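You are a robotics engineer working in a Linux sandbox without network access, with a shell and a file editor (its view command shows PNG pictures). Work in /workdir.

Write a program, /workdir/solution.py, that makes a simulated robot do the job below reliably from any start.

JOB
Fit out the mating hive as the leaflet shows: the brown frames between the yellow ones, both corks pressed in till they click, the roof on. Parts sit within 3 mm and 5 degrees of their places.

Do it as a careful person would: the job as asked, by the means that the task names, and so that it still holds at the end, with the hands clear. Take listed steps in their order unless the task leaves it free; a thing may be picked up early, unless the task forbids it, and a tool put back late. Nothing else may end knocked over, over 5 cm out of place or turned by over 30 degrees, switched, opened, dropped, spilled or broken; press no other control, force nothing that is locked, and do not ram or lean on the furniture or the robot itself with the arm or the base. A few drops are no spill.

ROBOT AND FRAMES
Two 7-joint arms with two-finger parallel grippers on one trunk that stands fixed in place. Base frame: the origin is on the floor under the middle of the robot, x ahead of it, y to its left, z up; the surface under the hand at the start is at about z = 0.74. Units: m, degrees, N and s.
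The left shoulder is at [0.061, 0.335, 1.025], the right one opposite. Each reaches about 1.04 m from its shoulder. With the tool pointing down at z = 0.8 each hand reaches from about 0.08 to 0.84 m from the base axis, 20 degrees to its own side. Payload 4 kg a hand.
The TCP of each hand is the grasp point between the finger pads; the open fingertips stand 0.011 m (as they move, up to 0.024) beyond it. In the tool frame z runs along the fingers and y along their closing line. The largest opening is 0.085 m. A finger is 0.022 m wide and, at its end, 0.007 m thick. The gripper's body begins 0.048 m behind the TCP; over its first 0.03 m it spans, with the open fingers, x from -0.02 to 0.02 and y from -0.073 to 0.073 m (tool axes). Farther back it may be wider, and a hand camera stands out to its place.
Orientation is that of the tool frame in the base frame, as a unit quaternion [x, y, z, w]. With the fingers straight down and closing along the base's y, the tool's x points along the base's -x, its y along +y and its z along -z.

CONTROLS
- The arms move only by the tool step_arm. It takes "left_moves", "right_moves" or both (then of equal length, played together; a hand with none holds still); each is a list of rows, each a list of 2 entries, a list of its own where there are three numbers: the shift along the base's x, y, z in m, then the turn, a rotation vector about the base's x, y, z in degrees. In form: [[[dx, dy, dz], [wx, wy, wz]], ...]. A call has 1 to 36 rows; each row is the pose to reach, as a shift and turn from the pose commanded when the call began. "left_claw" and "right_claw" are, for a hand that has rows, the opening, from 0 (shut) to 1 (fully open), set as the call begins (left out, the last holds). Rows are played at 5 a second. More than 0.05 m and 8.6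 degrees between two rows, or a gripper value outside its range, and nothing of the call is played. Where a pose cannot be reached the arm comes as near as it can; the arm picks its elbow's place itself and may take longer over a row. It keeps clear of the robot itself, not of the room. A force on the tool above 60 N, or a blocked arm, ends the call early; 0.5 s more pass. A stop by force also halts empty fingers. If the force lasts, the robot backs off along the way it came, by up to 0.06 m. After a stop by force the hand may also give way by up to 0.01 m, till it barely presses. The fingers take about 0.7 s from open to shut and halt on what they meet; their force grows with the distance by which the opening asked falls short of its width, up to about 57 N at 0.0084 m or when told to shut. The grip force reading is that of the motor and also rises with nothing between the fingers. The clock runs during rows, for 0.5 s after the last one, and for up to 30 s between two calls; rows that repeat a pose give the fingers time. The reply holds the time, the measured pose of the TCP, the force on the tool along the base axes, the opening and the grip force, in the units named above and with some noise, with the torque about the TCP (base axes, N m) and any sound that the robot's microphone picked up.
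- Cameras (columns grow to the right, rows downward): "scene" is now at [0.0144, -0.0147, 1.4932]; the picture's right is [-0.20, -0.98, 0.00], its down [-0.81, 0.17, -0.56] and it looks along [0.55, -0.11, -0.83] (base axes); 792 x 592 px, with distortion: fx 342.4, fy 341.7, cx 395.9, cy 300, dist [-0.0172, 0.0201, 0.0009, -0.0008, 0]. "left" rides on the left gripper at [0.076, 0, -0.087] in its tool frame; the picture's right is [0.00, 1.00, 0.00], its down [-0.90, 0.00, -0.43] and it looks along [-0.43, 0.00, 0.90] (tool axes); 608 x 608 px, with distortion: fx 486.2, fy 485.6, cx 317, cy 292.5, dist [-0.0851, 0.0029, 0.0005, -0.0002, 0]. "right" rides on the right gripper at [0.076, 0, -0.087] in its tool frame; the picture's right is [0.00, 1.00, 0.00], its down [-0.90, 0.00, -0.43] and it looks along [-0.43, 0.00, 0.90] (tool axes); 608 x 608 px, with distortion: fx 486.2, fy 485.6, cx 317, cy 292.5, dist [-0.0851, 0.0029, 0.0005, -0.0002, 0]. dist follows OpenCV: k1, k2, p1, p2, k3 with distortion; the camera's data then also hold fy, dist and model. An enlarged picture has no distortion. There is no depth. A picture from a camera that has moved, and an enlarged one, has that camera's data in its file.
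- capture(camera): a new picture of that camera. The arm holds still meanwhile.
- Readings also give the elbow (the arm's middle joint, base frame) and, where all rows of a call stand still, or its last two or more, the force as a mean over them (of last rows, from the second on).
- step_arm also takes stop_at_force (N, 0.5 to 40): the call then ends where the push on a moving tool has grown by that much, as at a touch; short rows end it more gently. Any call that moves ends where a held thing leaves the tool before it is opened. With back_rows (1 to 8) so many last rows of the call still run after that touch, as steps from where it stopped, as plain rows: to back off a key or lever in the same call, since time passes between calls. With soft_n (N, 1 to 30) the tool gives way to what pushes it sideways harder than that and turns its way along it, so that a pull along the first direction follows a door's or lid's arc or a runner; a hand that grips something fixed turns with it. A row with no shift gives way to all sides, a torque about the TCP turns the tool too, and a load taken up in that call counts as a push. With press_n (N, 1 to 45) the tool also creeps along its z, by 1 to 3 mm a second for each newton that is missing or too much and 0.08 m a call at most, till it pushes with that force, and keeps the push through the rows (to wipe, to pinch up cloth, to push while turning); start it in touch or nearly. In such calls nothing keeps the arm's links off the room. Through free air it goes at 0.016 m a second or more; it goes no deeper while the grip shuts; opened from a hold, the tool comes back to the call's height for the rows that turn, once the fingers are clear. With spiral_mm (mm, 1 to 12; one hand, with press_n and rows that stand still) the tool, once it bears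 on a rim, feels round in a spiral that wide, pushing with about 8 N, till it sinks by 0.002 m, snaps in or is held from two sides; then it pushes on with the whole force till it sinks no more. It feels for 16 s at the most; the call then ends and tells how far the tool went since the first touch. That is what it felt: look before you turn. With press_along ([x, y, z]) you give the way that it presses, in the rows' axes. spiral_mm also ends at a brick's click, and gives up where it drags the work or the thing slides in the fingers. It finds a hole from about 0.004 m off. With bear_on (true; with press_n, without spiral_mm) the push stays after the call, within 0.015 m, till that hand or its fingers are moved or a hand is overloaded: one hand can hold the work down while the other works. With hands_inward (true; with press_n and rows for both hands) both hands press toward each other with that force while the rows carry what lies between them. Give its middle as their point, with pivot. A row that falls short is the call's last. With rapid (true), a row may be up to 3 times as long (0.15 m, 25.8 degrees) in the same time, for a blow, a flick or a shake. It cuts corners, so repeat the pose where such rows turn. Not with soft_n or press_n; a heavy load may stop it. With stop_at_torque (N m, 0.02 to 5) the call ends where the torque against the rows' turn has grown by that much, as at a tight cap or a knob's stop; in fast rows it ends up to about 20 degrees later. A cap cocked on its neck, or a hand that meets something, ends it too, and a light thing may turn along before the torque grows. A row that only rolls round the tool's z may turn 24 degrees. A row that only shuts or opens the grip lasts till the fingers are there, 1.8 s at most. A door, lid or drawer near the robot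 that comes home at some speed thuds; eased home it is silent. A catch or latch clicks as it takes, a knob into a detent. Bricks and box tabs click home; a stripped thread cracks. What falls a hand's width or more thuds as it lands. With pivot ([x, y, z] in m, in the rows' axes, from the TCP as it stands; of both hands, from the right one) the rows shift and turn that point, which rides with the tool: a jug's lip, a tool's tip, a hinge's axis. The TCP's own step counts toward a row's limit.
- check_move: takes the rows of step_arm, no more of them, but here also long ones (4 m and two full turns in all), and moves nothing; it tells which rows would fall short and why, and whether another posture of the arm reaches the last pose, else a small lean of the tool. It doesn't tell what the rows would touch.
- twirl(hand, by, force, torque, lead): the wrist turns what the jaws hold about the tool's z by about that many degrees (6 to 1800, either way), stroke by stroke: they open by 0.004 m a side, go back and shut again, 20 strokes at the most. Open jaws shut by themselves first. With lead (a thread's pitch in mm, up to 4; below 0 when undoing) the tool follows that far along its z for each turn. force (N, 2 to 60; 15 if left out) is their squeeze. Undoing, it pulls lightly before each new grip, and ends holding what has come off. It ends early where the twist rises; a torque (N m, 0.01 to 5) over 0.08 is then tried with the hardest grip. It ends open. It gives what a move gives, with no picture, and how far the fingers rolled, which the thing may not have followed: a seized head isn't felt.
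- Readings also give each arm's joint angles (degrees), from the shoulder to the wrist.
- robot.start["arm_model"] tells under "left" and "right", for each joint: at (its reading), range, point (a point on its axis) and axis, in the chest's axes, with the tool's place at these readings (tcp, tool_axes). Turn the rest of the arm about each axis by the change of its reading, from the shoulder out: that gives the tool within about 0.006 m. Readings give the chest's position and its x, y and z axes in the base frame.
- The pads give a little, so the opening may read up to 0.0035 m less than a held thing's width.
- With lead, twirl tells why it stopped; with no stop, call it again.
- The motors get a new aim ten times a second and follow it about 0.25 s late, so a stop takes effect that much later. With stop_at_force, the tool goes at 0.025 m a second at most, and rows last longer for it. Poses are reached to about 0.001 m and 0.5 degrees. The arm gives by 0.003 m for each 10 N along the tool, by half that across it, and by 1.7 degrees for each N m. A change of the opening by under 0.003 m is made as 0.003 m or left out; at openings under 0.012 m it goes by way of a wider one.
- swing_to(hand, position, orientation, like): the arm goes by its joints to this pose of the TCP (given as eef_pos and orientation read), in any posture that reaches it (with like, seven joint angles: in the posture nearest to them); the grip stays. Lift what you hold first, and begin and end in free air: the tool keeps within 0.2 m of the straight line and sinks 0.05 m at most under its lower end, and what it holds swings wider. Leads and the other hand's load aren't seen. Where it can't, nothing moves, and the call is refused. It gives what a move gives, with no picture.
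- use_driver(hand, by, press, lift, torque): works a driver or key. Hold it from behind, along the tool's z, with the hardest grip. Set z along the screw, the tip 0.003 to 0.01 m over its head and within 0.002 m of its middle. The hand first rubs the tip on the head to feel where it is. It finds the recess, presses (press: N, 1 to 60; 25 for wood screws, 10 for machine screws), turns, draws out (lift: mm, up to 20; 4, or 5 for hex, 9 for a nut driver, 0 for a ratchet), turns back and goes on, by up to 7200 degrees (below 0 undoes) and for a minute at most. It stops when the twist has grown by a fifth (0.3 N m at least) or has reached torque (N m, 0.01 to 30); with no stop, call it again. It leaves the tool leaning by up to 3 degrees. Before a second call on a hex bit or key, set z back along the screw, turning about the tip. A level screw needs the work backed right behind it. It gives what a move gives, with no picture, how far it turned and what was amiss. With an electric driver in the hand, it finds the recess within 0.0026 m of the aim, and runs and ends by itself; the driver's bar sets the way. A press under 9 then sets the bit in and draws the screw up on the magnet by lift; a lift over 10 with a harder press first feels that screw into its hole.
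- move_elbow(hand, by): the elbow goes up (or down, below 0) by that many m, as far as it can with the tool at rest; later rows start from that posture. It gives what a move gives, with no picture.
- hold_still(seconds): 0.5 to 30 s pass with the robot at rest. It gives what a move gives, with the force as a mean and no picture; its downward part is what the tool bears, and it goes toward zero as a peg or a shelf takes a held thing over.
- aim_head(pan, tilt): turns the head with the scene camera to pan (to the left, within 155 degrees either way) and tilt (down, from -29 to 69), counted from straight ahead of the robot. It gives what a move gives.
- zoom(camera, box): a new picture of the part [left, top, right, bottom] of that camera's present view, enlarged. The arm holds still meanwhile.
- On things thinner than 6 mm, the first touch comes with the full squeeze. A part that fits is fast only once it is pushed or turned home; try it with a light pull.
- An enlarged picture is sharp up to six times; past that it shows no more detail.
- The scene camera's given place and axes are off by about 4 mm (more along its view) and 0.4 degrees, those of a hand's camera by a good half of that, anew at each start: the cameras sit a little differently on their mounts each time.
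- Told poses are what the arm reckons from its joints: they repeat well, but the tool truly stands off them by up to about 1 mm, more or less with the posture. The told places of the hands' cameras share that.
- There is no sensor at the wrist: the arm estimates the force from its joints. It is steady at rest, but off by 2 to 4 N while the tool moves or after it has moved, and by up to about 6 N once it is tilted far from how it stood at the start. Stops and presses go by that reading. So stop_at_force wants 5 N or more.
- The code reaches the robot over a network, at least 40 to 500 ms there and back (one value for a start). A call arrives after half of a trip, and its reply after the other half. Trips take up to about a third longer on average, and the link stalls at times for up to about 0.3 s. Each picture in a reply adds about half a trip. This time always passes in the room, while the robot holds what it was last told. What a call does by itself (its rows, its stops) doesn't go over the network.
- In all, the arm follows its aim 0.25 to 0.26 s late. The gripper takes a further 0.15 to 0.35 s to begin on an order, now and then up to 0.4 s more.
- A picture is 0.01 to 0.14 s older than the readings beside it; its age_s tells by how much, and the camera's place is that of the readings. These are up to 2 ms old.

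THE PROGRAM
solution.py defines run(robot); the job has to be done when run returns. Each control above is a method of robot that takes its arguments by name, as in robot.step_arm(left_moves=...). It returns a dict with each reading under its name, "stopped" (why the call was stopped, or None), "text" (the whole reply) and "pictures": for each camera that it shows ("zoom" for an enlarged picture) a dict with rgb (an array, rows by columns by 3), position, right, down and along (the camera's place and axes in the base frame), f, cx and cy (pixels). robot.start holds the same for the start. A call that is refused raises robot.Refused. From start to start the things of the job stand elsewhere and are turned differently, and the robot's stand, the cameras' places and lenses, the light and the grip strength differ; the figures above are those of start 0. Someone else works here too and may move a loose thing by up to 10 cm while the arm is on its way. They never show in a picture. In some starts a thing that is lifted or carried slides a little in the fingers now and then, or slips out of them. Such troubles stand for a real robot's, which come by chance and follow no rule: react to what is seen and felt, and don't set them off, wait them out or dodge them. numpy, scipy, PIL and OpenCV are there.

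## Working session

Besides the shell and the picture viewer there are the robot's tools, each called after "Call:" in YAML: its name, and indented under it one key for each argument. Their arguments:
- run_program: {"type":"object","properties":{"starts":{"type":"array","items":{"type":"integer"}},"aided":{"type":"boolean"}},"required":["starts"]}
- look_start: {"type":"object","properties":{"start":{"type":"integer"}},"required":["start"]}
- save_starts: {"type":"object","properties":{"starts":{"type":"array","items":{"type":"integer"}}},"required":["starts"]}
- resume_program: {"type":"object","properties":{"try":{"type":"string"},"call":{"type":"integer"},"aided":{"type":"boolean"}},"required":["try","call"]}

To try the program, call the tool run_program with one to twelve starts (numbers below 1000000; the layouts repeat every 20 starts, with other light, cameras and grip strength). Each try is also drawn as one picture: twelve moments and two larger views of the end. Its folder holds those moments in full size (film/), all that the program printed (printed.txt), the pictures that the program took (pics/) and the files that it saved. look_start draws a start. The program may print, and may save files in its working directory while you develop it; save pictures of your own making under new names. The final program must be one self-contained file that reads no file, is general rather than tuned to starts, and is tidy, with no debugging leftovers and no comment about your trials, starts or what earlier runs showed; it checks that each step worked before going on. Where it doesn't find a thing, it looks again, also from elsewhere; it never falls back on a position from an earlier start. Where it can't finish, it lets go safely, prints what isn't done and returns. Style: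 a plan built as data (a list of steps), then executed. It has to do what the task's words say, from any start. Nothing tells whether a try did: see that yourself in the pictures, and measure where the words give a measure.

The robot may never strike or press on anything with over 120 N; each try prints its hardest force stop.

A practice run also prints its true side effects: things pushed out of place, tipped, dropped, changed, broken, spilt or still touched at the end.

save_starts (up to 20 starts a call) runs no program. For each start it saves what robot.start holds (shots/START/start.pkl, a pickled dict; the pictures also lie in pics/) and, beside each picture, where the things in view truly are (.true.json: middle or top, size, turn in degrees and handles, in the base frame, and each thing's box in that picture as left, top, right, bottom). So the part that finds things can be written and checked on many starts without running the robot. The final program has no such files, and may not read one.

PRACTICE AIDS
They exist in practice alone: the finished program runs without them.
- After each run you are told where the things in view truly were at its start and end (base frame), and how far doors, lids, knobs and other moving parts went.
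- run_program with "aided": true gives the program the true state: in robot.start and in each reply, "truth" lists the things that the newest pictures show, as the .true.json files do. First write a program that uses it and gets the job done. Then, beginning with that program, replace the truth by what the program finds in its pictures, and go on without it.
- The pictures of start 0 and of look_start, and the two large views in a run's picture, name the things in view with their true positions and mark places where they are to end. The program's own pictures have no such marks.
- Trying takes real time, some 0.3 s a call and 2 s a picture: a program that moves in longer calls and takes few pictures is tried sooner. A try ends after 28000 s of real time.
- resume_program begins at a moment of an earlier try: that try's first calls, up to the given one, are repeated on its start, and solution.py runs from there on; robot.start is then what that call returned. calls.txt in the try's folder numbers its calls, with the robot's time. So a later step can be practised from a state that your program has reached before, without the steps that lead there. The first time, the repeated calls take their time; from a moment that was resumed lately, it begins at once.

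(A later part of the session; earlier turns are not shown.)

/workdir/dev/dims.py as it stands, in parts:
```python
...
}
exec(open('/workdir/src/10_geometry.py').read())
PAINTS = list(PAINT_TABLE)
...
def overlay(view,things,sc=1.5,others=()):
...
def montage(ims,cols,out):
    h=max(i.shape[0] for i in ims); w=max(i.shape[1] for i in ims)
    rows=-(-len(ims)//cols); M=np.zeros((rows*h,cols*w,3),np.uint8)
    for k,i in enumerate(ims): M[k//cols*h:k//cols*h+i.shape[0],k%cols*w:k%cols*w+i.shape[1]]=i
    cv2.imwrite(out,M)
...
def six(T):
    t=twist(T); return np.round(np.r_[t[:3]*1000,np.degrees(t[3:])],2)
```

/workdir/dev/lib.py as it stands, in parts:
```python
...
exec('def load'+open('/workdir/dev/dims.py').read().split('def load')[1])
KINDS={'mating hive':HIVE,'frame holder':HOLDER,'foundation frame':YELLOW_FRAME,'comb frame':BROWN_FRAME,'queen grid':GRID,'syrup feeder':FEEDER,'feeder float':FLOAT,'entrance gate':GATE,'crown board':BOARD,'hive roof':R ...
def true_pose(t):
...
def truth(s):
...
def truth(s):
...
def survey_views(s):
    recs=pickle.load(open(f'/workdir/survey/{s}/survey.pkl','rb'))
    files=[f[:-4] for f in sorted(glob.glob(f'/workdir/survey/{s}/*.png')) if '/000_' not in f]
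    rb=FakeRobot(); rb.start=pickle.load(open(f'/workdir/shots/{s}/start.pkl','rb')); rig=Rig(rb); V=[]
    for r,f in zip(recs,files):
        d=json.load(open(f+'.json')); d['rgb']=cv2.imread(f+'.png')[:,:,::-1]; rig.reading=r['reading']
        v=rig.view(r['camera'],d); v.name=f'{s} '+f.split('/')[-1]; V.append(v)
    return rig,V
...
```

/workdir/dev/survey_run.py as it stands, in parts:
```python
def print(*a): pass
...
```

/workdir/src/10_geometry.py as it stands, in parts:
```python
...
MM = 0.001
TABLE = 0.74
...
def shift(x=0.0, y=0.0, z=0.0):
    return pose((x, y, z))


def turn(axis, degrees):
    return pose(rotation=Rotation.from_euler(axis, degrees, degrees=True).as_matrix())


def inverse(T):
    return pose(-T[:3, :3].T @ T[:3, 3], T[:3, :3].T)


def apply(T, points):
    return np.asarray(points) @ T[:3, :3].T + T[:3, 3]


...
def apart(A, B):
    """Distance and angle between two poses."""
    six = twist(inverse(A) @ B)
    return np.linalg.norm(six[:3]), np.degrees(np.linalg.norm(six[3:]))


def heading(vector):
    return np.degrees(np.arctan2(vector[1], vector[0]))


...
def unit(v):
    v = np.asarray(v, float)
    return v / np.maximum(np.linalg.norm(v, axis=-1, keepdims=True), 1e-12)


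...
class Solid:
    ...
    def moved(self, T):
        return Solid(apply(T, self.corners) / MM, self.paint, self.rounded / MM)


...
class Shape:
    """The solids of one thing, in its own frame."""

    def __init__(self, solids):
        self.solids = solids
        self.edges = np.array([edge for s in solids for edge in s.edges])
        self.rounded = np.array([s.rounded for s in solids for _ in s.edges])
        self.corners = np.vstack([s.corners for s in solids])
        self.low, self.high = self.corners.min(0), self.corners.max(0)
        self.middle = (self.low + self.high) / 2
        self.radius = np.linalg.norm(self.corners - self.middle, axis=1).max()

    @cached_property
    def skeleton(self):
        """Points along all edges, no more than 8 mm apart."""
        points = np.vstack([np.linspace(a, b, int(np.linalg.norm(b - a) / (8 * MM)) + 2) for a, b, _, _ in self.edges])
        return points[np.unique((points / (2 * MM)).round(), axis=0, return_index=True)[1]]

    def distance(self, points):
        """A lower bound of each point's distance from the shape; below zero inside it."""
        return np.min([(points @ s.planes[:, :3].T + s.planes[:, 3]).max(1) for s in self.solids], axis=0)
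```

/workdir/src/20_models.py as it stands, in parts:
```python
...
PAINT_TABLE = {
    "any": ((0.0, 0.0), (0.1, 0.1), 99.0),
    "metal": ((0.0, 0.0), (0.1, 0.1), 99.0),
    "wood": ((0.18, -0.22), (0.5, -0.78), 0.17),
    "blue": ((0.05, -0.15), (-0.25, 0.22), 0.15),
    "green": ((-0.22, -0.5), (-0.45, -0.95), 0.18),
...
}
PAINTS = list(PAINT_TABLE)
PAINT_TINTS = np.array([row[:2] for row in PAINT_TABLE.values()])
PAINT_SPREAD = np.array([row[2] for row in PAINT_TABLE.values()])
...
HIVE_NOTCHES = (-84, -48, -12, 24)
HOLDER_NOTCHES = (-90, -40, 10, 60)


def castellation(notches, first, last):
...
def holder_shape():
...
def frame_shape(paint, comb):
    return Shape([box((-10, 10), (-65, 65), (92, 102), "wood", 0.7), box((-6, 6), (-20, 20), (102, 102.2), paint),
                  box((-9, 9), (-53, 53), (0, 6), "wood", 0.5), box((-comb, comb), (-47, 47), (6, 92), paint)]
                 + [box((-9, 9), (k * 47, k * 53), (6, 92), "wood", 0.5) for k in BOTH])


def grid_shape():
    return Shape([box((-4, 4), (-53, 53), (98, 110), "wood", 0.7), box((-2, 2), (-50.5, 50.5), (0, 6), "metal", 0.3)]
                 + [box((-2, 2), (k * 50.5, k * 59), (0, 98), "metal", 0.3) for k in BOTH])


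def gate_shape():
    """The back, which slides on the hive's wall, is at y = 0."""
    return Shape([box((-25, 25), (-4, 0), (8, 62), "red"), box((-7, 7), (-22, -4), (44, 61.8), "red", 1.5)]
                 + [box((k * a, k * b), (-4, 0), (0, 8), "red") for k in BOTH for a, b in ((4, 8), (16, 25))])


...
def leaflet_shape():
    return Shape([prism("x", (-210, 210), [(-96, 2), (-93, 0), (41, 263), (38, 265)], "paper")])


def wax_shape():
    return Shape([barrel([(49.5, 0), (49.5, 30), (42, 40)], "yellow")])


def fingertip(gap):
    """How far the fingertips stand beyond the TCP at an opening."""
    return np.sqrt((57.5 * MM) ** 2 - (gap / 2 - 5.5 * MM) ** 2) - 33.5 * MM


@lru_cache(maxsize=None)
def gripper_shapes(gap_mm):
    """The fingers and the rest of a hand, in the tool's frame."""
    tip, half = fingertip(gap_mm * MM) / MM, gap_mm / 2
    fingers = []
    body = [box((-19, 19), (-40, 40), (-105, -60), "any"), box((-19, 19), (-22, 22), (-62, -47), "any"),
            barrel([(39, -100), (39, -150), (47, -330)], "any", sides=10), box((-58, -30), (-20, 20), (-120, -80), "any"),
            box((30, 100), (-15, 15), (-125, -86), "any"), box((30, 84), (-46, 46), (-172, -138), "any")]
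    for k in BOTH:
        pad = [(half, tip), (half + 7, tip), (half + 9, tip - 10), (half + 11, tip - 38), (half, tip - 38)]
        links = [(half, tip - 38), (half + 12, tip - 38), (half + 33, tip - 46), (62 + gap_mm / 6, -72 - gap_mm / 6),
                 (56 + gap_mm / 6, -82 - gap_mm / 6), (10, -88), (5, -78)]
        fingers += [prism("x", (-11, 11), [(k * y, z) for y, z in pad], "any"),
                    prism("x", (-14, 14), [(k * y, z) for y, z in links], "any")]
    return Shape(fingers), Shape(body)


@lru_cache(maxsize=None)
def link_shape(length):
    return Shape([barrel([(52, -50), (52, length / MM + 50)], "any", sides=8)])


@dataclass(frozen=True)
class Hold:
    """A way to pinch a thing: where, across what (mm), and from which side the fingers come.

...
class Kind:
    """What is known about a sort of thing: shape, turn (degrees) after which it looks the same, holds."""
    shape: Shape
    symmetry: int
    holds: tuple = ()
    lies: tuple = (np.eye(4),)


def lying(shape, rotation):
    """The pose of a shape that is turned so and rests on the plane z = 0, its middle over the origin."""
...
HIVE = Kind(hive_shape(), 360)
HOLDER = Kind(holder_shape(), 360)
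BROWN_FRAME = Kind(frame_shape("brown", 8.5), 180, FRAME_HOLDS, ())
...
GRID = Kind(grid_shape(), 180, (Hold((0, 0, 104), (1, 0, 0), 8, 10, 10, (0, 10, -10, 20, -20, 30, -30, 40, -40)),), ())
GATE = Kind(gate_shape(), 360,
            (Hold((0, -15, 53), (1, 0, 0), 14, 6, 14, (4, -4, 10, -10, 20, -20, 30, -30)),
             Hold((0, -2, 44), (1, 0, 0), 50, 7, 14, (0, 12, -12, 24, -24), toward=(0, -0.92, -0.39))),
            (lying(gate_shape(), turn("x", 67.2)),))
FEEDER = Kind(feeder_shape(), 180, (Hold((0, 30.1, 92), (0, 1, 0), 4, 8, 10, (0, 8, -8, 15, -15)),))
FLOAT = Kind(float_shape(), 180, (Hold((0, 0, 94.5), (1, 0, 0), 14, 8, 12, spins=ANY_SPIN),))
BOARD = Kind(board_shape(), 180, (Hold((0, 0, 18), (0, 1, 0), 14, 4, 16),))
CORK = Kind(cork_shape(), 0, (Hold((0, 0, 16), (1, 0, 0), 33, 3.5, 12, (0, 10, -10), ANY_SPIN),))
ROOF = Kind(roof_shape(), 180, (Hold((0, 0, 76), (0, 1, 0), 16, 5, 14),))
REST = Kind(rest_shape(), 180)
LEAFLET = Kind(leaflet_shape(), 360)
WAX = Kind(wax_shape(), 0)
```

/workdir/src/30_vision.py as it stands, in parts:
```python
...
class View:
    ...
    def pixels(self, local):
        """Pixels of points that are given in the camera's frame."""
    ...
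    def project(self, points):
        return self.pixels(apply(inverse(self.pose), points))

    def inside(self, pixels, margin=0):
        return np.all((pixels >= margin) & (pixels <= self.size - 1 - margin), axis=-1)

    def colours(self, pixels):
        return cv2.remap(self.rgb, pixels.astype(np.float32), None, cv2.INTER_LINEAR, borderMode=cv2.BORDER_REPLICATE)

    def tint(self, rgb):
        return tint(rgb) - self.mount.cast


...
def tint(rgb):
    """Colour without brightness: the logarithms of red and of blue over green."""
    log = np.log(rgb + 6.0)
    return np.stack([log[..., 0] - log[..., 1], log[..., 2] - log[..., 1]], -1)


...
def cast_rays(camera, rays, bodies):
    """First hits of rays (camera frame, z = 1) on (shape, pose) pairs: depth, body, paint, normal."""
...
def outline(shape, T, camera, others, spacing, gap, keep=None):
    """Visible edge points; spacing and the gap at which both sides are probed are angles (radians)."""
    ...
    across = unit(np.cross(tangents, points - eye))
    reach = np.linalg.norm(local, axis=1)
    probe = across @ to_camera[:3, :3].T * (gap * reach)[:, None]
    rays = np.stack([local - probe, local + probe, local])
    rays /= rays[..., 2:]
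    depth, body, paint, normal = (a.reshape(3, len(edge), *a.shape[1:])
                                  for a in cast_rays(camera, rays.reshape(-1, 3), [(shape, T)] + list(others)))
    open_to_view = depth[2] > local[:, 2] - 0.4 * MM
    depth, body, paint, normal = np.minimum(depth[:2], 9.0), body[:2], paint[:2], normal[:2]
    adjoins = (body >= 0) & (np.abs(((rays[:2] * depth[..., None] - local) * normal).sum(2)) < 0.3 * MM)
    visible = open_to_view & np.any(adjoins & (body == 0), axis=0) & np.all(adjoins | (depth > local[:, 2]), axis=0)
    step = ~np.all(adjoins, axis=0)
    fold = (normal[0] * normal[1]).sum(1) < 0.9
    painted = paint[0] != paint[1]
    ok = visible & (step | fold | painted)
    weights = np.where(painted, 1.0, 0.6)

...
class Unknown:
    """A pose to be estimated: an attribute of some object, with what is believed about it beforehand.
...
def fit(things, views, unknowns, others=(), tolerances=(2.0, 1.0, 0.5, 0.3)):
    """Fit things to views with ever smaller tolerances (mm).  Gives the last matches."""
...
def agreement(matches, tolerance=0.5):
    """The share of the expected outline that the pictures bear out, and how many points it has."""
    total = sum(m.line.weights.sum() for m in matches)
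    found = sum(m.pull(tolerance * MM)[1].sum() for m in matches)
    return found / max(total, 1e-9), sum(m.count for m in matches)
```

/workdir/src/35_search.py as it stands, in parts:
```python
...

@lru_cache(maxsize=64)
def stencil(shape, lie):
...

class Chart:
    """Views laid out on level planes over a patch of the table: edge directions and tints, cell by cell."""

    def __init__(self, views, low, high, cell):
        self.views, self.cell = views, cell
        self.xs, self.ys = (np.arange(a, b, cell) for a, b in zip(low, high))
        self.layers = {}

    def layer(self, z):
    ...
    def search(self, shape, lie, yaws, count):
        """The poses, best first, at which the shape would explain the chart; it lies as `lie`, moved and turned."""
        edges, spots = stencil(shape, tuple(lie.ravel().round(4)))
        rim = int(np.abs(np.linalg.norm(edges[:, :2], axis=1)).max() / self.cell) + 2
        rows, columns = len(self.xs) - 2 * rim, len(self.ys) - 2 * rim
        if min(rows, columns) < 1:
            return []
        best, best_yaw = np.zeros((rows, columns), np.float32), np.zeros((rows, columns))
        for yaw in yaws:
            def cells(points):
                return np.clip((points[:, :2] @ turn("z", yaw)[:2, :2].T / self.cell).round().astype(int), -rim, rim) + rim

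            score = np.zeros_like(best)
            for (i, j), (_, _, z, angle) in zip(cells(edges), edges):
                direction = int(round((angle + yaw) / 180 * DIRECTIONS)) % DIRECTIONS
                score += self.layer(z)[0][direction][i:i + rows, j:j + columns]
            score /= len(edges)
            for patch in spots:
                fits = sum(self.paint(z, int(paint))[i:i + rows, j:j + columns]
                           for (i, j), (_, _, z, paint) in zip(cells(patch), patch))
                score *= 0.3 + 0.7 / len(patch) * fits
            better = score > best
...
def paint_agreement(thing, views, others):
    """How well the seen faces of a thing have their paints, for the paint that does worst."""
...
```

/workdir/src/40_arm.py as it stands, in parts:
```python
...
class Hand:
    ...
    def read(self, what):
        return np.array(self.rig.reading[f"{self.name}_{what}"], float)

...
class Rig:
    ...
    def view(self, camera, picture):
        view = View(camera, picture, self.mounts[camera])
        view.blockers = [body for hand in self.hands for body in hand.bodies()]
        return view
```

View /tmp/m1.png

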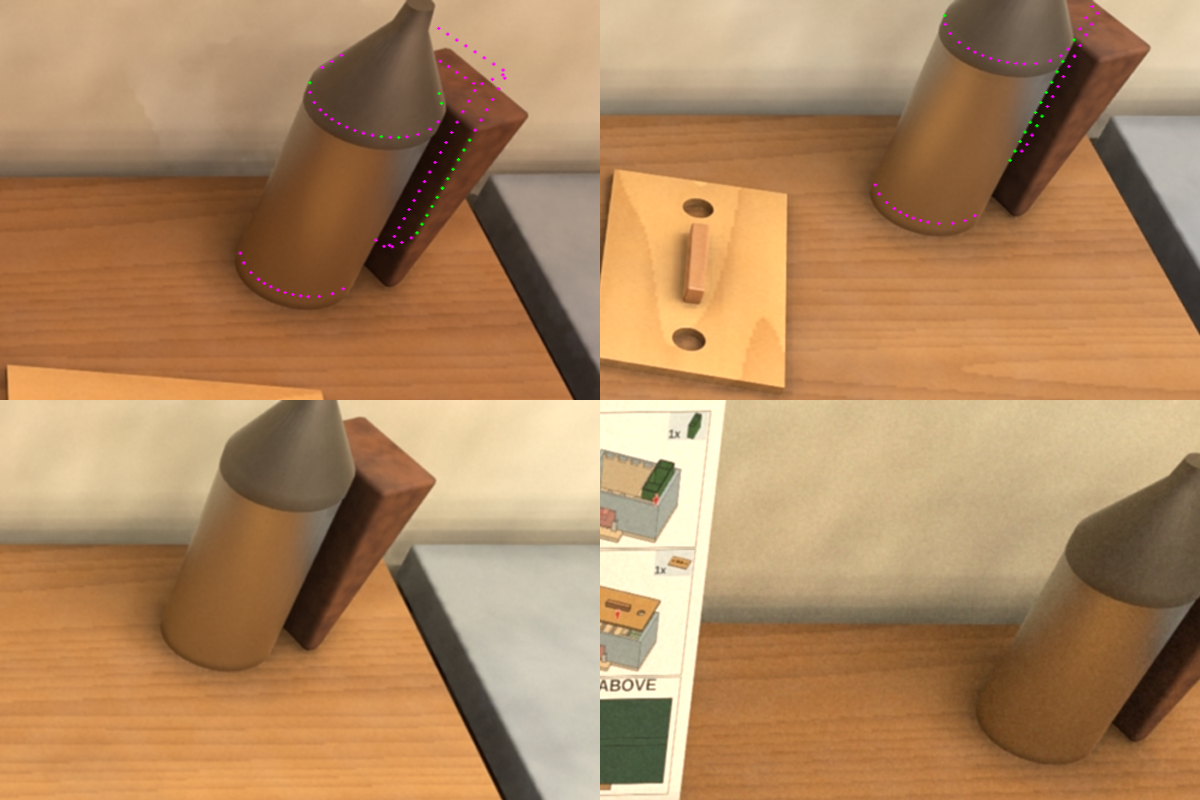

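```bash
cd /workdir; cat > src/50_world.py <<'E'


# ---------------------------------------------------------------------------------------------
# Where things are
# ---------------------------------------------------------------------------------------------

class Thing:
    """A thing on the table, or in the care of a carrier (a hand or another thing)."""

    def __init__(self, name, kind):
        self.name, self.kind, self.shape = name, kind, kind.shape
        self.carrier = None
        self.offset = None
        self.lie = np.eye(4)

    @property
    def known(self):
        return self.offset is not None and (not isinstance(self.carrier, Thing) or self.carrier.known)

    @property
    def pose(self):
        return self.offset if self.carrier is None else self.carrier.pose @ self.offset

    @pose.setter
    def pose(self, T):
        self.offset = T if self.carrier is None else inverse(self.carrier.pose) @ T

    def pass_to(self, carrier):
        T = self.pose
        self.carrier = carrier
        self.pose = T

    @property
    def middle(self):
        return apply(self.pose, self.shape.middle)

    def on_table(self, spread, height=0.7):
        """The thing's pose as an unknown, given that it rests on the table."""
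        flat = self.pose @ inverse(self.lie)
        expected = shift(*flat[:2, 3], TABLE) @ turn("z", heading(flat[:, 0])) @ self.lie
        yaw = np.degrees(spread * MM / self.shape.radius) if self.kind.symmetry else 0.01
        tilt = np.degrees(0.3 * MM / self.shape.radius)
        return Unknown(self, "pose", (spread, spread, height, tilt, tilt, yaw), inverse(self.lie), expected)


def evidence(thing, views, others, matches):
    """How well the views bear out that the thing is where it is taken to be, from 0 to 1."""
    share, count = agreement(matches, 1.0)
    return share * min(1.0, count / 30) * paint_agreement(thing, views, others) ** 0.5


def search(thing, views, others, low, high, lies, shape=None):
    """Look for a thing on a patch of the table.  Leaves it at its likeliest pose and gives the evidence."""
    shape = shape or thing.shape
    cell = float(np.clip(shape.radius / 22, 2 * MM, 6 * MM))
    chart = Chart(views, np.array(low) - shape.radius, np.array(high) + shape.radius, cell)
    span = thing.kind.symmetry
    yaws = np.linspace(0, span, int(np.radians(span) * shape.radius / (2 * cell)) + 1, endpoint=False)
    trial = Thing(thing.name, thing.kind)
    trial.shape = shape
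    best = (0.0, None, None)
    for lie in lies:
        for T in chart.search(shape, shift(z=TABLE) @ lie, yaws, 5):
            if any(other.shape.hull_distance(apply(inverse(other.pose) @ T, shape.middle[None]))[0] < 0 for other in others):
                continue
            trial.offset, trial.lie = T, lie
            near = [view for view in views if view.inside(view.project(trial.middle), -60)]
            matches = fit([trial], near, [trial.on_table(6)], others, (2 * cell / MM, cell / MM, 1.2, 0.7))
            score = evidence(trial, near, others, matches)
            if score > best[0]:
                best = (score, trial.pose, lie)
    return best
E
python - <<'E'
s=open('/workdir/src/10_geometry.py').read()
s=s.replace('''    def distance(self, points):''','''    @cached_property
    def hull(self):
        """Planes that enclose the whole shape."""
        normals = unit([n for n in itertools.product((-1, 0, 1), repeat=3) if any(n)])
        normals = np.vstack([normals, self.solids[0].planes[:, :3]]) if len(self.solids) == 1 else normals
        return np.c_[normals, -(self.corners @ normals.T).max(0)]

    def hull_distance(self, points):
        return (points @ self.hull[:, :3].T + self.hull[:, 3]).max(1)

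    def distance(self, points):''')
open('/workdir/src/10_geometry.py','w').write(s)
s=open('/workdir/src/20_models.py').read()
s=s.replace('''LEAFLET = Kind''','''FULL_HOLDER = Shape(HOLDER.shape.solids + [solid.moved(shift(x * MM, 0, 20 * MM)) for x in HOLDER_NOTCHES
                                           for solid in frame_shape("any", 5).solids]
                    + [solid.moved(GRID_IN_HOLDER) for solid in GRID.shape.solids])
LEAFLET = Kind''').replace('''HOLDER_NOTCHES = (-90, -40, 10, 60)
''','''HOLDER_NOTCHES = (-90, -40, 10, 60)
GRID_IN_HOLDER = shift(103 * MM, 0, 12 * MM) @ turn("y", -1.3)
''')
open('/workdir/src/20_models.py','w').write(s)
E
cat > dev/t_search.py <<'E'
exec(open('/workdir/dev/lib.py').read())
ORDER=[('leaflet',LEAFLET),('mating hive',HIVE),('hive roof',ROOF),('frame holder',HOLDER),('crown board',BOARD),('syrup feeder',FEEDER),('feeder float',FLOAT),('entrance gate',GATE),('gate rest',REST),('feed hole cork',CORK),('feed hole cork',CORK),('feed hole cork',CORK),('beeswax cake',WAX)]
for s in map(int,sys.argv[1:]):
    rig,V=survey_views(s); th=truth(s); found=[]; out=[]
    for name,kind in ORDER:
        t0=time.time(); t=Thing(name,kind)
        score,T,lie=search(t,V[:1] if kind is LEAFLET else V[1:7],found,(0.17,-0.68),(1.0,0.7),kind.lies,FULL_HOLDER if kind is HOLDER else None)
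        e='-'
        if T is not None:
            t.offset=T; t.lie=lie
            if kind is HOLDER: t.shape=FULL_HOLDER
            c=[(np.linalg.norm(apply(x.pose,x.shape.middle)-t.middle)/MM,apart(x.pose,T)[1]) for x in th if x.name==name]
            if c: d,a=min(c); a=0 if not kind.symmetry else min(a,180-a) if kind.symmetry==180 else a; e='%.0f/%.0f'%(d,a)+('!' if d>15 or a>8 else '')
            if score>0.25: found.append(t)
        out.append('%s %.2f %s'%(name.split()[-1],score,e))
    print(s,' | '.join(out),flush=True)
E
time python dev/t_search.py 0 14
```

```text
Traceback (most recent call last):
  File "/workdir/dev/t_search.py", line 7, in <module>
    score,T,lie=search(t,V[:1] if kind is LEAFLET else V[1:7],found,(0.17,-0.68),(1.0,0.7),kind.lies,FULL_HOLDER if kind is HOLDER else None)
                ~~~~~~^^^^^^^^^^^^^^^^^^^^^^^^^^^^^^^^^^^^^^^^^^^^^^^^^^^^^^^^^^^^^^^^^^^^^^^^^^^^^^^^^^^^^^^^^^^^^^^^^^^^^^^^^^^^^^^^^^^^^^^
  File "/workdir/src/50_world.py", line 63, in search
    for T in chart.search(shape, shift(z=TABLE) @ lie, yaws, 5):
             ~~~~~~~~~~~~^^^^^^^^^^^^^^^^^^^^^^^^^^^^^^^^^^^^^^
  File "/workdir/src/35_search.py", line 80, in search
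    rim = int(np.abs(np.linalg.norm(edges[:, :2], axis=1)).max() / self.cell) + 2
              ~~~~~~~~~~~~~~~~~~~~~~~~~~~~~~~~~~~~~~~~~~~~~~~~^^
ValueError: zero-size array to reduction operation maximum which has no identity

real	0m0.935s
user	0m1.041s
sys	0m0.080s
```

```bash
cd /workdir; sed -i 's/np.minimum(depth\[:2\], 9.0)/np.minimum(depth[:2], 99.0)/' src/30_vision.py; time python dev/t_search.py 0 14
```

```text
0 leaflet 0.49 25/0! | hive 0.67 7/0 | roof 0.58 7/0 | holder 0.63 6/1 | board 0.79 8/0 | feeder 0.56 6/1 | float 0.53 6/1 | gate 0.60 9/0 | rest 0.66 5/0 | cork 0.68 6/0 | cork 0.63 6/0 | cork 0.10 567/0! | cake 0.34 -
14 leaflet 0.56 9/1 | hive 0.14 167/180! | roof 0.45 6/1 | holder 0.53 4/0 | board 0.58 8/0 | feeder 0.35 2/0 | float 0.53 3/0 | gate 0.14 11/61! | rest 0.54 2/0 | cork 0.51 3/0 | cork 0.49 4/0 | cork 0.20 358/0! | cake 0.31 -
real	0m25.864s
user	0m25.871s
sys	0m0.525s
```

```bash
cd /workdir; python - <<'E'
s=open('/workdir/src/35_search.py').read()
a=s.index('@lru_cache'); b=s.index('class Chart')
s=s[:a]+'''@lru_cache(maxsize=None)
def stencil(shape, lie, bearing, slant):
    """What is seen of a shape from afar: level edge points with their directions, and spots of each paint."""
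    T, far = np.reshape(lie, (4, 4)), 10.0
    camera = pose(apply(T, shape.middle)) @ turn("z", bearing) @ turn("y", slant) @ shift(z=far) @ turn("x", 180)
    line = outline(shape, T, camera, [], shape.radius / 25 / far, 0.7 * MM / far)
    tangents = line.tangents @ T[:3, :3].T
    edges = np.c_[apply(T, line.points), heading(tangents.T) + 90][np.abs(tangents[:, 2]) < 0.92]
    ticks = np.linspace(-1, 1, 70) * shape.radius / far
    rays = np.array([(u, v, 1.0) for u in ticks for v in ticks])
    depth, body, paint, _ = cast_rays(camera, rays, [(shape, T)])
    spots = np.c_[apply(camera, rays * np.minimum(depth, far)[:, None]), paint][body == 0]
    spots = [spots[spots[:, 3] == p] for p in np.unique(paint[body == 0]) if PAINT_SPREAD[p] < 1]

    def thinned(table, count, step):
        table = table[np.linspace(0, len(table) - 1, count).astype(int)]
        rise = ((table[:, 2] - TABLE) / step).round() * step + TABLE - table[:, 2]
        table[:, :3] += rise[:, None] * camera[:3, 2] / camera[2, 2]
        return table

    step = max(4 * MM, (shape.radius / (32 * MM)).round() * 4 * MM / 2)
    return thinned(edges, 70, step), [thinned(patch, 13, 2 * step) for patch in spots if len(patch) > 25]


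'''+s[b:]
s=s.replace('''        edges, spots = stencil(shape, tuple(lie.ravel().round(4)))
        rim = int(np.abs(np.linalg.norm(edges[:, :2], axis=1)).max() / self.cell) + 2
''','''        eye = self.views[0].pose[:3, 3] - (self.xs.mean(), self.ys.mean(), TABLE)
        slant = 15 * round(np.degrees(np.arccos(unit(eye)[2])) / 15)
        rim = int(shape.radius / self.cell) + 2
''').replace('''            score = np.zeros_like(best)
''','''            bearing = 45 * round((heading(eye) - yaw) / 45) % 360
            edges, spots = stencil(shape, tuple(lie.ravel().round(4)), bearing, slant)
            score = np.zeros_like(best)
''')
open('/workdir/src/35_search.py','w').write(s)
E
sed -i 's/2 \* MM, 6 \* MM))/2 * MM, 5 * MM))/' src/50_world.py
time (python dev/t_search.py 0 14 1 3 5 6 > /tmp/a.txt & python dev/t_search.py 7 10 13 16 17 19 > /tmp/b.txt; wait); cat /tmp/a.txt /tmp/b.txt
```

```text
0 leaflet 0.37 639/179! | hive 0.67 7/0 | roof 0.57 7/0 | holder 0.63 6/1 | board 0.79 8/0 | feeder 0.56 6/1 | float 0.51 6/1 | gate 0.60 9/0 | rest 0.66 5/0 | cork 0.68 6/0 | cork 0.63 6/0 | cork 0.30 402/0! | cake 0.34 -
14 leaflet 0.57 5/2 | hive 0.57 6/0 | roof 0.45 6/1 | holder 0.53 4/0 | board 0.57 8/0 | feeder 0.35 3/0 | float 0.53 3/0 | gate 0.25 8/15! | rest 0.54 2/0 | cork 0.52 3/0 | cork 0.51 4/0 | cork 0.21 358/0! | cake 0.30 -
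1 leaflet 0.57 2/0 | hive 0.54 32/180! | roof 0.56 2/0 | holder 0.59 3/1 | board 0.70 1/1 | feeder 0.49 5/1 | float 0.67 4/1 | gate 0.63 3/0 | rest 0.54 2/0 | cork 0.75 2/0 | cork 0.72 2/0 | cork 0.21 293/0! | cake 0.25 -
3 leaflet 0.58 5/0 | hive 0.73 4/0 | roof 0.68 4/0 | holder 0.64 5/1 | board 0.75 6/0 | feeder 0.53 5/0 | float 0.60 4/0 | gate 0.77 4/0 | rest 0.69 4/0 | cork 0.72 4/0 | cork 0.69 4/0 | cork 0.13 696/0! | cake 0.34 -
5 leaflet 0.36 635/177! | hive 0.72 3/0 | roof 0.59 2/0 | holder 0.60 4/0 | board 0.79 2/0 | feeder 0.58 3/0 | float 0.60 3/0 | gate 0.64 3/0 | rest 0.69 3/0 | cork 0.68 3/0 | cork 0.67 2/0 | cork 0.23 356/0! | cake 0.29 -
6 leaflet 0.58 7/2 | hive 0.72 7/0 | roof 0.54 8/0 | holder 0.60 8/0 | board 0.59 12/1 | feeder 0.48 8/0 | float 0.56 7/1 | gate 0.65 7/1 | rest 0.65 7/0 | cork 0.62 7/0 | cork 0.61 7/0 | cork 0.24 426/0! | cake 0.27 -
7 leaflet 0.58 6/0 | hive 0.55 30/180! | roof 0.57 6/0 | holder 0.59 5/1 | board 0.68 7/0 | feeder 0.57 5/0 | float 0.62 5/0 | gate 0.89 6/0 | rest 0.70 5/0 | cork 0.65 6/0 | cork 0.62 6/0 | cork 0.28 339/0! | cake 0.33 -
10 leaflet 0.22 696/172! | hive 0.57 28/180! | roof 0.57 6/0 | holder 0.68 5/0 | board 0.73 10/0 | feeder 0.63 6/0 | float 0.62 5/0 | gate 0.25 10/168! | rest 0.65 5/0 | cork 0.70 5/0 | cork 0.68 5/0 | cork 0.27 475/0! | cake 0.27 -
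13 leaflet 0.42 6/2 | hive 0.61 8/0 | roof 0.22 9/0 | holder 0.58 7/0 | board 0.60 11/0 | feeder 0.29 6/0 | float 0.60 11/1 | gate 0.62 8/0 | rest 0.40 235/82! | cork 0.60 8/0 | cork 0.60 9/0 | cork 0.31 449/0! | cake 0.21 -
16 leaflet 0.43 649/178! | hive 0.58 33/180! | roof 0.66 2/0 | holder 0.69 2/0 | board 0.76 2/0 | feeder 0.52 2/0 | float 0.55 2/0 | gate 0.60 1/0 | rest 0.70 1/0 | cork 0.73 1/0 | cork 0.67 1/0 | cork 0.00 - | cake 0.33 -
17 leaflet 0.59 3/0 | hive 0.70 2/0 | roof 0.57 4/0 | holder 0.65 2/1 | board 0.70 4/0 | feeder 0.50 2/0 | float 0.59 2/0 | gate 0.76 3/0 | rest 0.72 2/0 | cork 0.61 3/0 | cork 0.59 3/0 | cork 0.00 - | cake 0.30 -
19 leaflet 0.32 697/172! | hive 0.62 2/0 | roof 0.61 2/0 | holder 0.66 3/1 | board 0.78 3/0 | feeder 0.57 3/0 | float 0.60 3/0 | gate 0.04 404/120! | rest 0.62 2/0 | cork 0.73 2/0 | cork 0.73 2/0 | cork 0.00 - | cake 0.05 -
real	2m50.233s
user	5m27.563s
sys	0m4.809s
```

```bash
cd /workdir; python - <<'E'
s=open('/workdir/src/50_world.py').read()
a=s.index('def search(')
s=s[:a]+'''def learn_cast(views, others):
    """The table's tint is known, so what a camera makes of it gives that camera's colour cast."""
    tints = []
    spots = np.array([(x, y, TABLE) for x in np.arange(0.3, 0.8, 0.01) for y in np.arange(-0.5, 0.5, 0.01)])
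    for view in views:
        local = apply(inverse(view.pose), spots)
        local = local[view.inside(view.pixels(local)) & (local[:, 2] > 0.1)]
        _, body, _, _ = cast_rays(view.pose, local / local[:, 2:], [(t.shape, t.pose) for t in others] + view.blockers)
        if np.any(body < 0):
            tints.extend(tint(view.colours(view.pixels(local[body < 0])[None])[0]))
    if len(tints) > 100:
        views[0].mount.cast = np.median(tints, axis=0) - TABLE_TINT


def search(thing, views, others, low, high, lies):
    """Look for a thing on a patch of the table.  Gives the best evidence, with its pose and lie."""
    trial = Thing(thing.name, thing.kind)
    trial.shape = shape = thing.kind.looks or thing.shape
    cell = float(np.clip(shape.radius / 22, 2 * MM, 5 * MM))
    chart = Chart(views, np.array(low) - shape.radius, np.array(high) + shape.radius, cell)
    first, last = thing.kind.headings or (0, thing.kind.symmetry)
    yaws = np.linspace(first, last, int(np.radians(last - first) * shape.radius / (2 * cell)) + 1, endpoint=False)

    def tried(T, lie):
        trial.offset, trial.lie = T, lie
        near = [view for view in views if view.inside(view.project(trial.middle), -60)]
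        matches = fit([trial], near, [trial.on_table(6)], others, (2 * cell / MM, cell / MM, 1.2, 0.7))
        return evidence(trial, near, others, matches), trial.pose, lie

    def free(T):
        return all(o.shape.hull_distance(apply(inverse(o.pose) @ T, shape.middle[None]))[0] > 0 for o in others)

    results = [tried(T, lie) for lie in lies for T in chart.search(shape, shift(z=TABLE) @ lie, yaws, 5) if free(T)]
    score, T, lie = best = max(results, key=lambda result: result[0], default=(0.0, None, None))
    if last - first == 360 and T is not None:
        best = max(best, tried(T @ inverse(lie) @ turn("z", 180) @ lie, lie), key=lambda result: result[0])
    return best
'''
open('/workdir/src/50_world.py','w').write(s)
s=open('/workdir/src/20_models.py').read()
s=s.replace('''PAINTS = list(PAINT_TABLE)''','''TABLE_TINT = np.array([0.35, -0.42])
PAINTS = list(PAINT_TABLE)''')
s=s.replace('''    lies: tuple = (np.eye(4),)
''','''    lies: tuple = (np.eye(4),)
    headings: tuple = None
    looks: Shape = None
''')
a=s.index('FULL_HOLDER = '); 
s=s[:a]+'''LEAFLET = Kind(leaflet_shape(), 360, headings=(-125, -55))
'''
s=s.replace('''HOLDER = Kind(holder_shape(), 360)''','''HOLDER = Kind(holder_shape(), 360, looks=filled_holder_shape())''')
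a=s.index('def wax_shape'); b=s.index('def fingertip')
s=s[:a]+s[b:]
s=s.replace('''def gate_shape():''','''def filled_holder_shape():
    frames = [solid.moved(shift(x * MM, 0, 20 * MM)) for x in HOLDER_NOTCHES for solid in frame_shape("any", 5).solids]
    return Shape(holder_shape().solids + frames + [solid.moved(GRID_IN_HOLDER) for solid in grid_shape().solids])


def gate_shape():''')
open('/workdir/src/20_models.py','w').write(s)
s=open('/workdir/dev/t_search.py').read()
s=s.replace(",('beeswax cake',WAX)","").replace(",FULL_HOLDER if kind is HOLDER else None","").replace("t.shape=FULL_HOLDER","t.shape=HOLDER.looks").replace("score>0.25","score>0.35").replace("found=[]; out=[]","found=[]; out=[]; learn_cast(V[:1],[]); learn_cast(V[7:],th); out.append('%s %s'%(V[0].mount.cast.round(2),V[7].mount.cast.round(2)))")
s=s.replace("    print(s,","""    for name,kind in (('entrance gate',GATE),('feeder float',FLOAT)):
        t=Thing(name,kind); score,T,lie=search(t,V[7:],[f for f in found if f.name!=name],(0.45,-0.25),(0.95,0.65),kind.lies)
        x=[x for x in th if x.name==name][0]
        out.append('tour %s %.2f'%(name.split()[-1],score)+(' %.0f/%.0f'%(apart(x.pose,T)[0]/MM,apart(x.pose,T)[1]) if T is not None else ''))
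    print(s,""")
open('/workdir/dev/t_search.py','w').write(s)
E
sed -i "s/,'beeswax cake':WAX//" dev/lib.py
export OMP_NUM_THREADS=1 OPENBLAS_NUM_THREADS=1
time (python dev/t_search.py 0 14 1 3 5 6 > /tmp/a.txt & python dev/t_search.py 7 10 13 16 17 19 > /tmp/b.txt; wait); cat /tmp/a.txt /tmp/b.txt
```

```text
0 [-0.02  0.01] [0.   0.03] | leaflet 0.60 9/0 | hive 0.67 7/0 | roof 0.59 7/0 | holder 0.63 6/1 | board 0.80 8/0 | feeder 0.57 6/1 | float 0.51 6/1 | gate 0.60 9/0 | rest 0.64 5/0 | cork 0.69 6/0 | cork 0.63 6/0 | cork 0.33 402/0! | tour gate 0.64 4/0 | tour float 0.00
14 [ 0.01 -0.05] [-0.01 -0.01] | leaflet 0.56 5/2 | hive 0.51 6/0 | roof 0.45 5/1 | holder 0.52 4/0 | board 0.59 7/0 | feeder 0.36 3/0 | float 0.54 3/0 | gate 0.26 8/15! | rest 0.51 2/0 | cork 0.53 3/0 | cork 0.48 4/0 | cork 0.21 358/0! | tour gate 0.46 5/0 | tour float 0.06 376/14
1 [ 0.06 -0.06] [0.01 0.04] | leaflet 0.61 2/0 | hive 0.72 1/0 | roof 0.57 2/0 | holder 0.62 3/1 | board 0.70 1/1 | feeder 0.55 5/1 | float 0.69 4/1 | gate 0.65 3/0 | rest 0.60 2/0 | cork 0.75 2/0 | cork 0.72 2/0 | cork 0.20 293/0! | tour gate 0.00 55/166 | tour float 0.05 150/38
3 [-0.03 -0.03] [-0.04  0.04] | leaflet 0.54 16/0! | hive 0.75 4/0 | roof 0.66 4/0 | holder 0.64 5/1 | board 0.78 6/0 | feeder 0.53 5/0 | float 0.63 4/0 | gate 0.78 4/0 | rest 0.63 4/0 | cork 0.75 4/0 | cork 0.73 4/0 | cork 0.00 581/0! | tour gate 0.00 659/154 | tour float 0.00 548/104
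5 [-0.02 -0.05] [-0.01 -0.04] | leaflet 0.58 4/0 | hive 0.73 3/0 | roof 0.56 2/0 | holder 0.60 4/0 | board 0.83 2/0 | feeder 0.59 3/0 | float 0.62 3/0 | gate 0.60 2/1 | rest 0.61 3/0 | cork 0.73 3/0 | cork 0.69 2/0 | cork 0.28 356/0! | tour gate 0.00 294/117 | tour float 0.43 4/0
6 [ 0.02 -0.04] [ 0.01 -0.  ] | leaflet 0.58 7/2 | hive 0.72 7/0 | roof 0.54 8/0 | holder 0.60 8/0 | board 0.60 12/1 | feeder 0.49 8/0 | float 0.57 7/1 | gate 0.68 7/1 | rest 0.64 7/0 | cork 0.63 7/0 | cork 0.62 7/0 | cork 0.24 426/0! | tour gate 0.00 531/53 | tour float 0.00
7 [-0.05  0.04] [-0.02  0.04] | leaflet 0.58 6/0 | hive 0.56 30/180! | roof 0.66 6/0 | holder 0.59 5/1 | board 0.70 7/0 | feeder 0.61 5/0 | float 0.62 5/0 | gate 0.88 6/0 | rest 0.66 5/0 | cork 0.65 6/0 | cork 0.62 6/0 | cork 0.31 338/0! | tour gate 0.02 235/167 | tour float 0.00 645/62
10 [-0.02  0.02] [-0.01  0.05] | leaflet 0.52 5/2 | hive 0.61 5/0 | roof 0.60 6/0 | holder 0.68 5/0 | board 0.73 10/0 | feeder 0.64 6/0 | float 0.61 5/0 | gate 0.25 10/168! | rest 0.63 5/0 | cork 0.70 5/0 | cork 0.69 5/0 | cork 0.20 474/0! | tour gate 0.70 4/0 | tour float 0.08 358/155
13 [ 0.12 -0.09] [-0.02  0.05] | leaflet 0.51 7/2 | hive 0.70 8/0 | roof 0.49 9/0 | holder 0.66 7/0 | board 0.68 11/0 | feeder 0.46 6/0 | float 0.66 11/1 | gate 0.62 8/0 | rest 0.52 6/0 | cork 0.66 9/0 | cork 0.60 8/0 | cork 0.29 449/0! | tour gate 0.01 452/44 | tour float 0.31 1/0
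16 [-0.04  0.01] [-0.03  0.04] | leaflet 0.56 4/1 | hive 0.57 33/180! | roof 0.65 2/0 | holder 0.66 2/0 | board 0.79 2/0 | feeder 0.54 2/0 | float 0.55 2/0 | gate 0.61 1/0 | rest 0.65 1/0 | cork 0.75 1/0 | cork 0.70 1/0 | cork 0.00 480/0! | tour gate 0.62 3/1 | tour float 0.10 338/128
17 [ 0.01 -0.09] [-0.05  0.05] | leaflet 0.60 3/0 | hive 0.72 2/0 | roof 0.57 4/0 | holder 0.66 2/1 | board 0.74 4/0 | feeder 0.55 2/1 | float 0.63 2/0 | gate 0.75 3/0 | rest 0.65 2/0 | cork 0.66 3/0 | cork 0.65 3/0 | cork 0.00 - | tour gate 0.00 702/96 | tour float 0.00 637/103
19 [-0.01  0.02] [0.   0.06] | leaflet 0.64 3/1 | hive 0.63 2/0 | roof 0.62 2/0 | holder 0.66 3/1 | board 0.78 3/0 | feeder 0.56 3/0 | float 0.60 3/0 | gate 0.04 404/120! | rest 0.63 2/0 | cork 0.73 2/0 | cork 0.73 2/0 | cork 0.00 474/0! | tour gate 0.68 1/0 | tour float 0.53 2/0
real	2m52.411s
user	5m32.709s
sys	0m4.627s
```

```bash
cd /workdir; python - <<'E'
s=open('/workdir/src/50_world.py').read()
s=s.replace('''    def tried(T, lie):''','''    def tried(T, lie, roughness=(1.2 * cell / MM, 0.7 * cell / MM)):''').replace("(2 * cell / MM, cell / MM, 1.2, 0.7))","roughness + (2, 1.2, 0.7))").replace("turn(\"z\", 180) @ lie, lie), key","turn(\"z\", 180) @ lie, lie, ()), key")
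open('/workdir/src/50_world.py','w').write(s)
E
cat > /tmp/t.py <<'E'
exec(open('/workdir/dev/lib.py').read())
ims=[]
for s in (7,16,10,14,19):
    rig,V=survey_views(s); th=truth(s); learn_cast(V[:1],[]); t=Thing('h',HIVE); t0=time.time()
    score,T,lie=search(t,V[1:7],[],(0.17,-0.68),(1.0,0.7),HIVE.lies); x=[x for x in th if x.name=='mating hive'][0]
    print(s,score,six(inverse(x.pose)@T),time.time()-t0)
E
python /tmp/t.py
```

```text
7 0.554439712442227 [  4.83  -2.08   0.69   0.05  -0.3  179.54] 2.8031318187713623
16 0.5710359828347799 [ -0.1    1.58  -1.48  -0.1   -0.25 179.91] 2.469343900680542
10 0.6071650379370709 [ 1.96 -4.08 -3.02 -0.12  0.02 -0.07] 2.1752326488494873
14 0.5112029154855072 [-3.12  2.16 -4.24  0.03  0.05  0.26] 2.446943759918213
19 0.6331879551507326 [ 1.51 -0.34 -1.38 -0.01 -0.02 -0.31] 2.499640941619873
```

```bash
cd /workdir; cat > /tmp/t.py <<'E'
exec(open('/workdir/dev/lib.py').read())
ims=[]
for s in (7,16,10,14):
    rig,V=survey_views(s); th=truth(s); learn_cast(V[:1],[]); t=Thing('h',HIVE); x=[x for x in th if x.name=='mating hive'][0]
    for flip in (0,180):
        t.offset=x.pose@turn('z',flip); near=[v for v in V[1:7] if v.inside(v.project(t.middle), -60)]
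        m=fit([t],near,[t.on_table(6)],[],(6,3.5,2,1.2,0.7)); print(s,flip,len(near),evidence(t,near,[],m),agreement(m,1.0),paint_agreement(t,near,[]),six(inverse(x.pose)@t.pose))
        if s in (7,16):
            im=overlay(V[5],[t],1.5); c=(V[5].project(t.middle)*1.5).astype(int); ims.append(im[max(0,c[1]-220):c[1]+220,max(0,c[0]-280):c[0]+280])
montage(ims,2,'/tmp/m1.png')
E
python /tmp/t.py
```

```text
7 0 4 0.4387360324911159 (np.float64(0.7108150981284849), 1949) 0.3809722294130598 [ 4.85 -2.18  0.82  0.17  0.02 -0.54]
7 180 4 0.5544378874450313 (np.float64(0.5706678964550843), 1696) 0.9439281048129774 [  4.81  -2.17   0.78   0.04  -0.29 179.52]
16 0 4 0.5509012574519365 (np.float64(0.7290705365224568), 1841) 0.570963612967147 [-0.06  1.4  -1.41  0.12 -0.06 -0.14]
16 180 4 0.5705477902533317 (np.float64(0.5918311230779054), 1505) 0.9293695847865803 [ -0.13   1.55  -1.43  -0.08  -0.25 179.91]
10 0 3 0.607834904394047 (np.float64(0.7355488378234342), 1540) 0.6828860540816656 [ 1.97 -4.04 -3.05 -0.12  0.02 -0.06]
10 180 3 0.569792278135416 (np.float64(0.5826698789377778), 1298) 0.9562864078530126 [  1.87  -4.12  -2.88   0.05   0.14 179.98]
14 0 3 0.5123104651205697 (np.float64(0.6635942703976482), 1351) 0.5960205030573545 [-3.12  2.11 -4.2   0.03  0.05  0.25]
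14 180 3 0.48494685747947935 (np.float64(0.5015292572498856), 1090) 0.93496585889608 [  -3.52    1.18   -2.9     0.01    0.13 -179.52]
```

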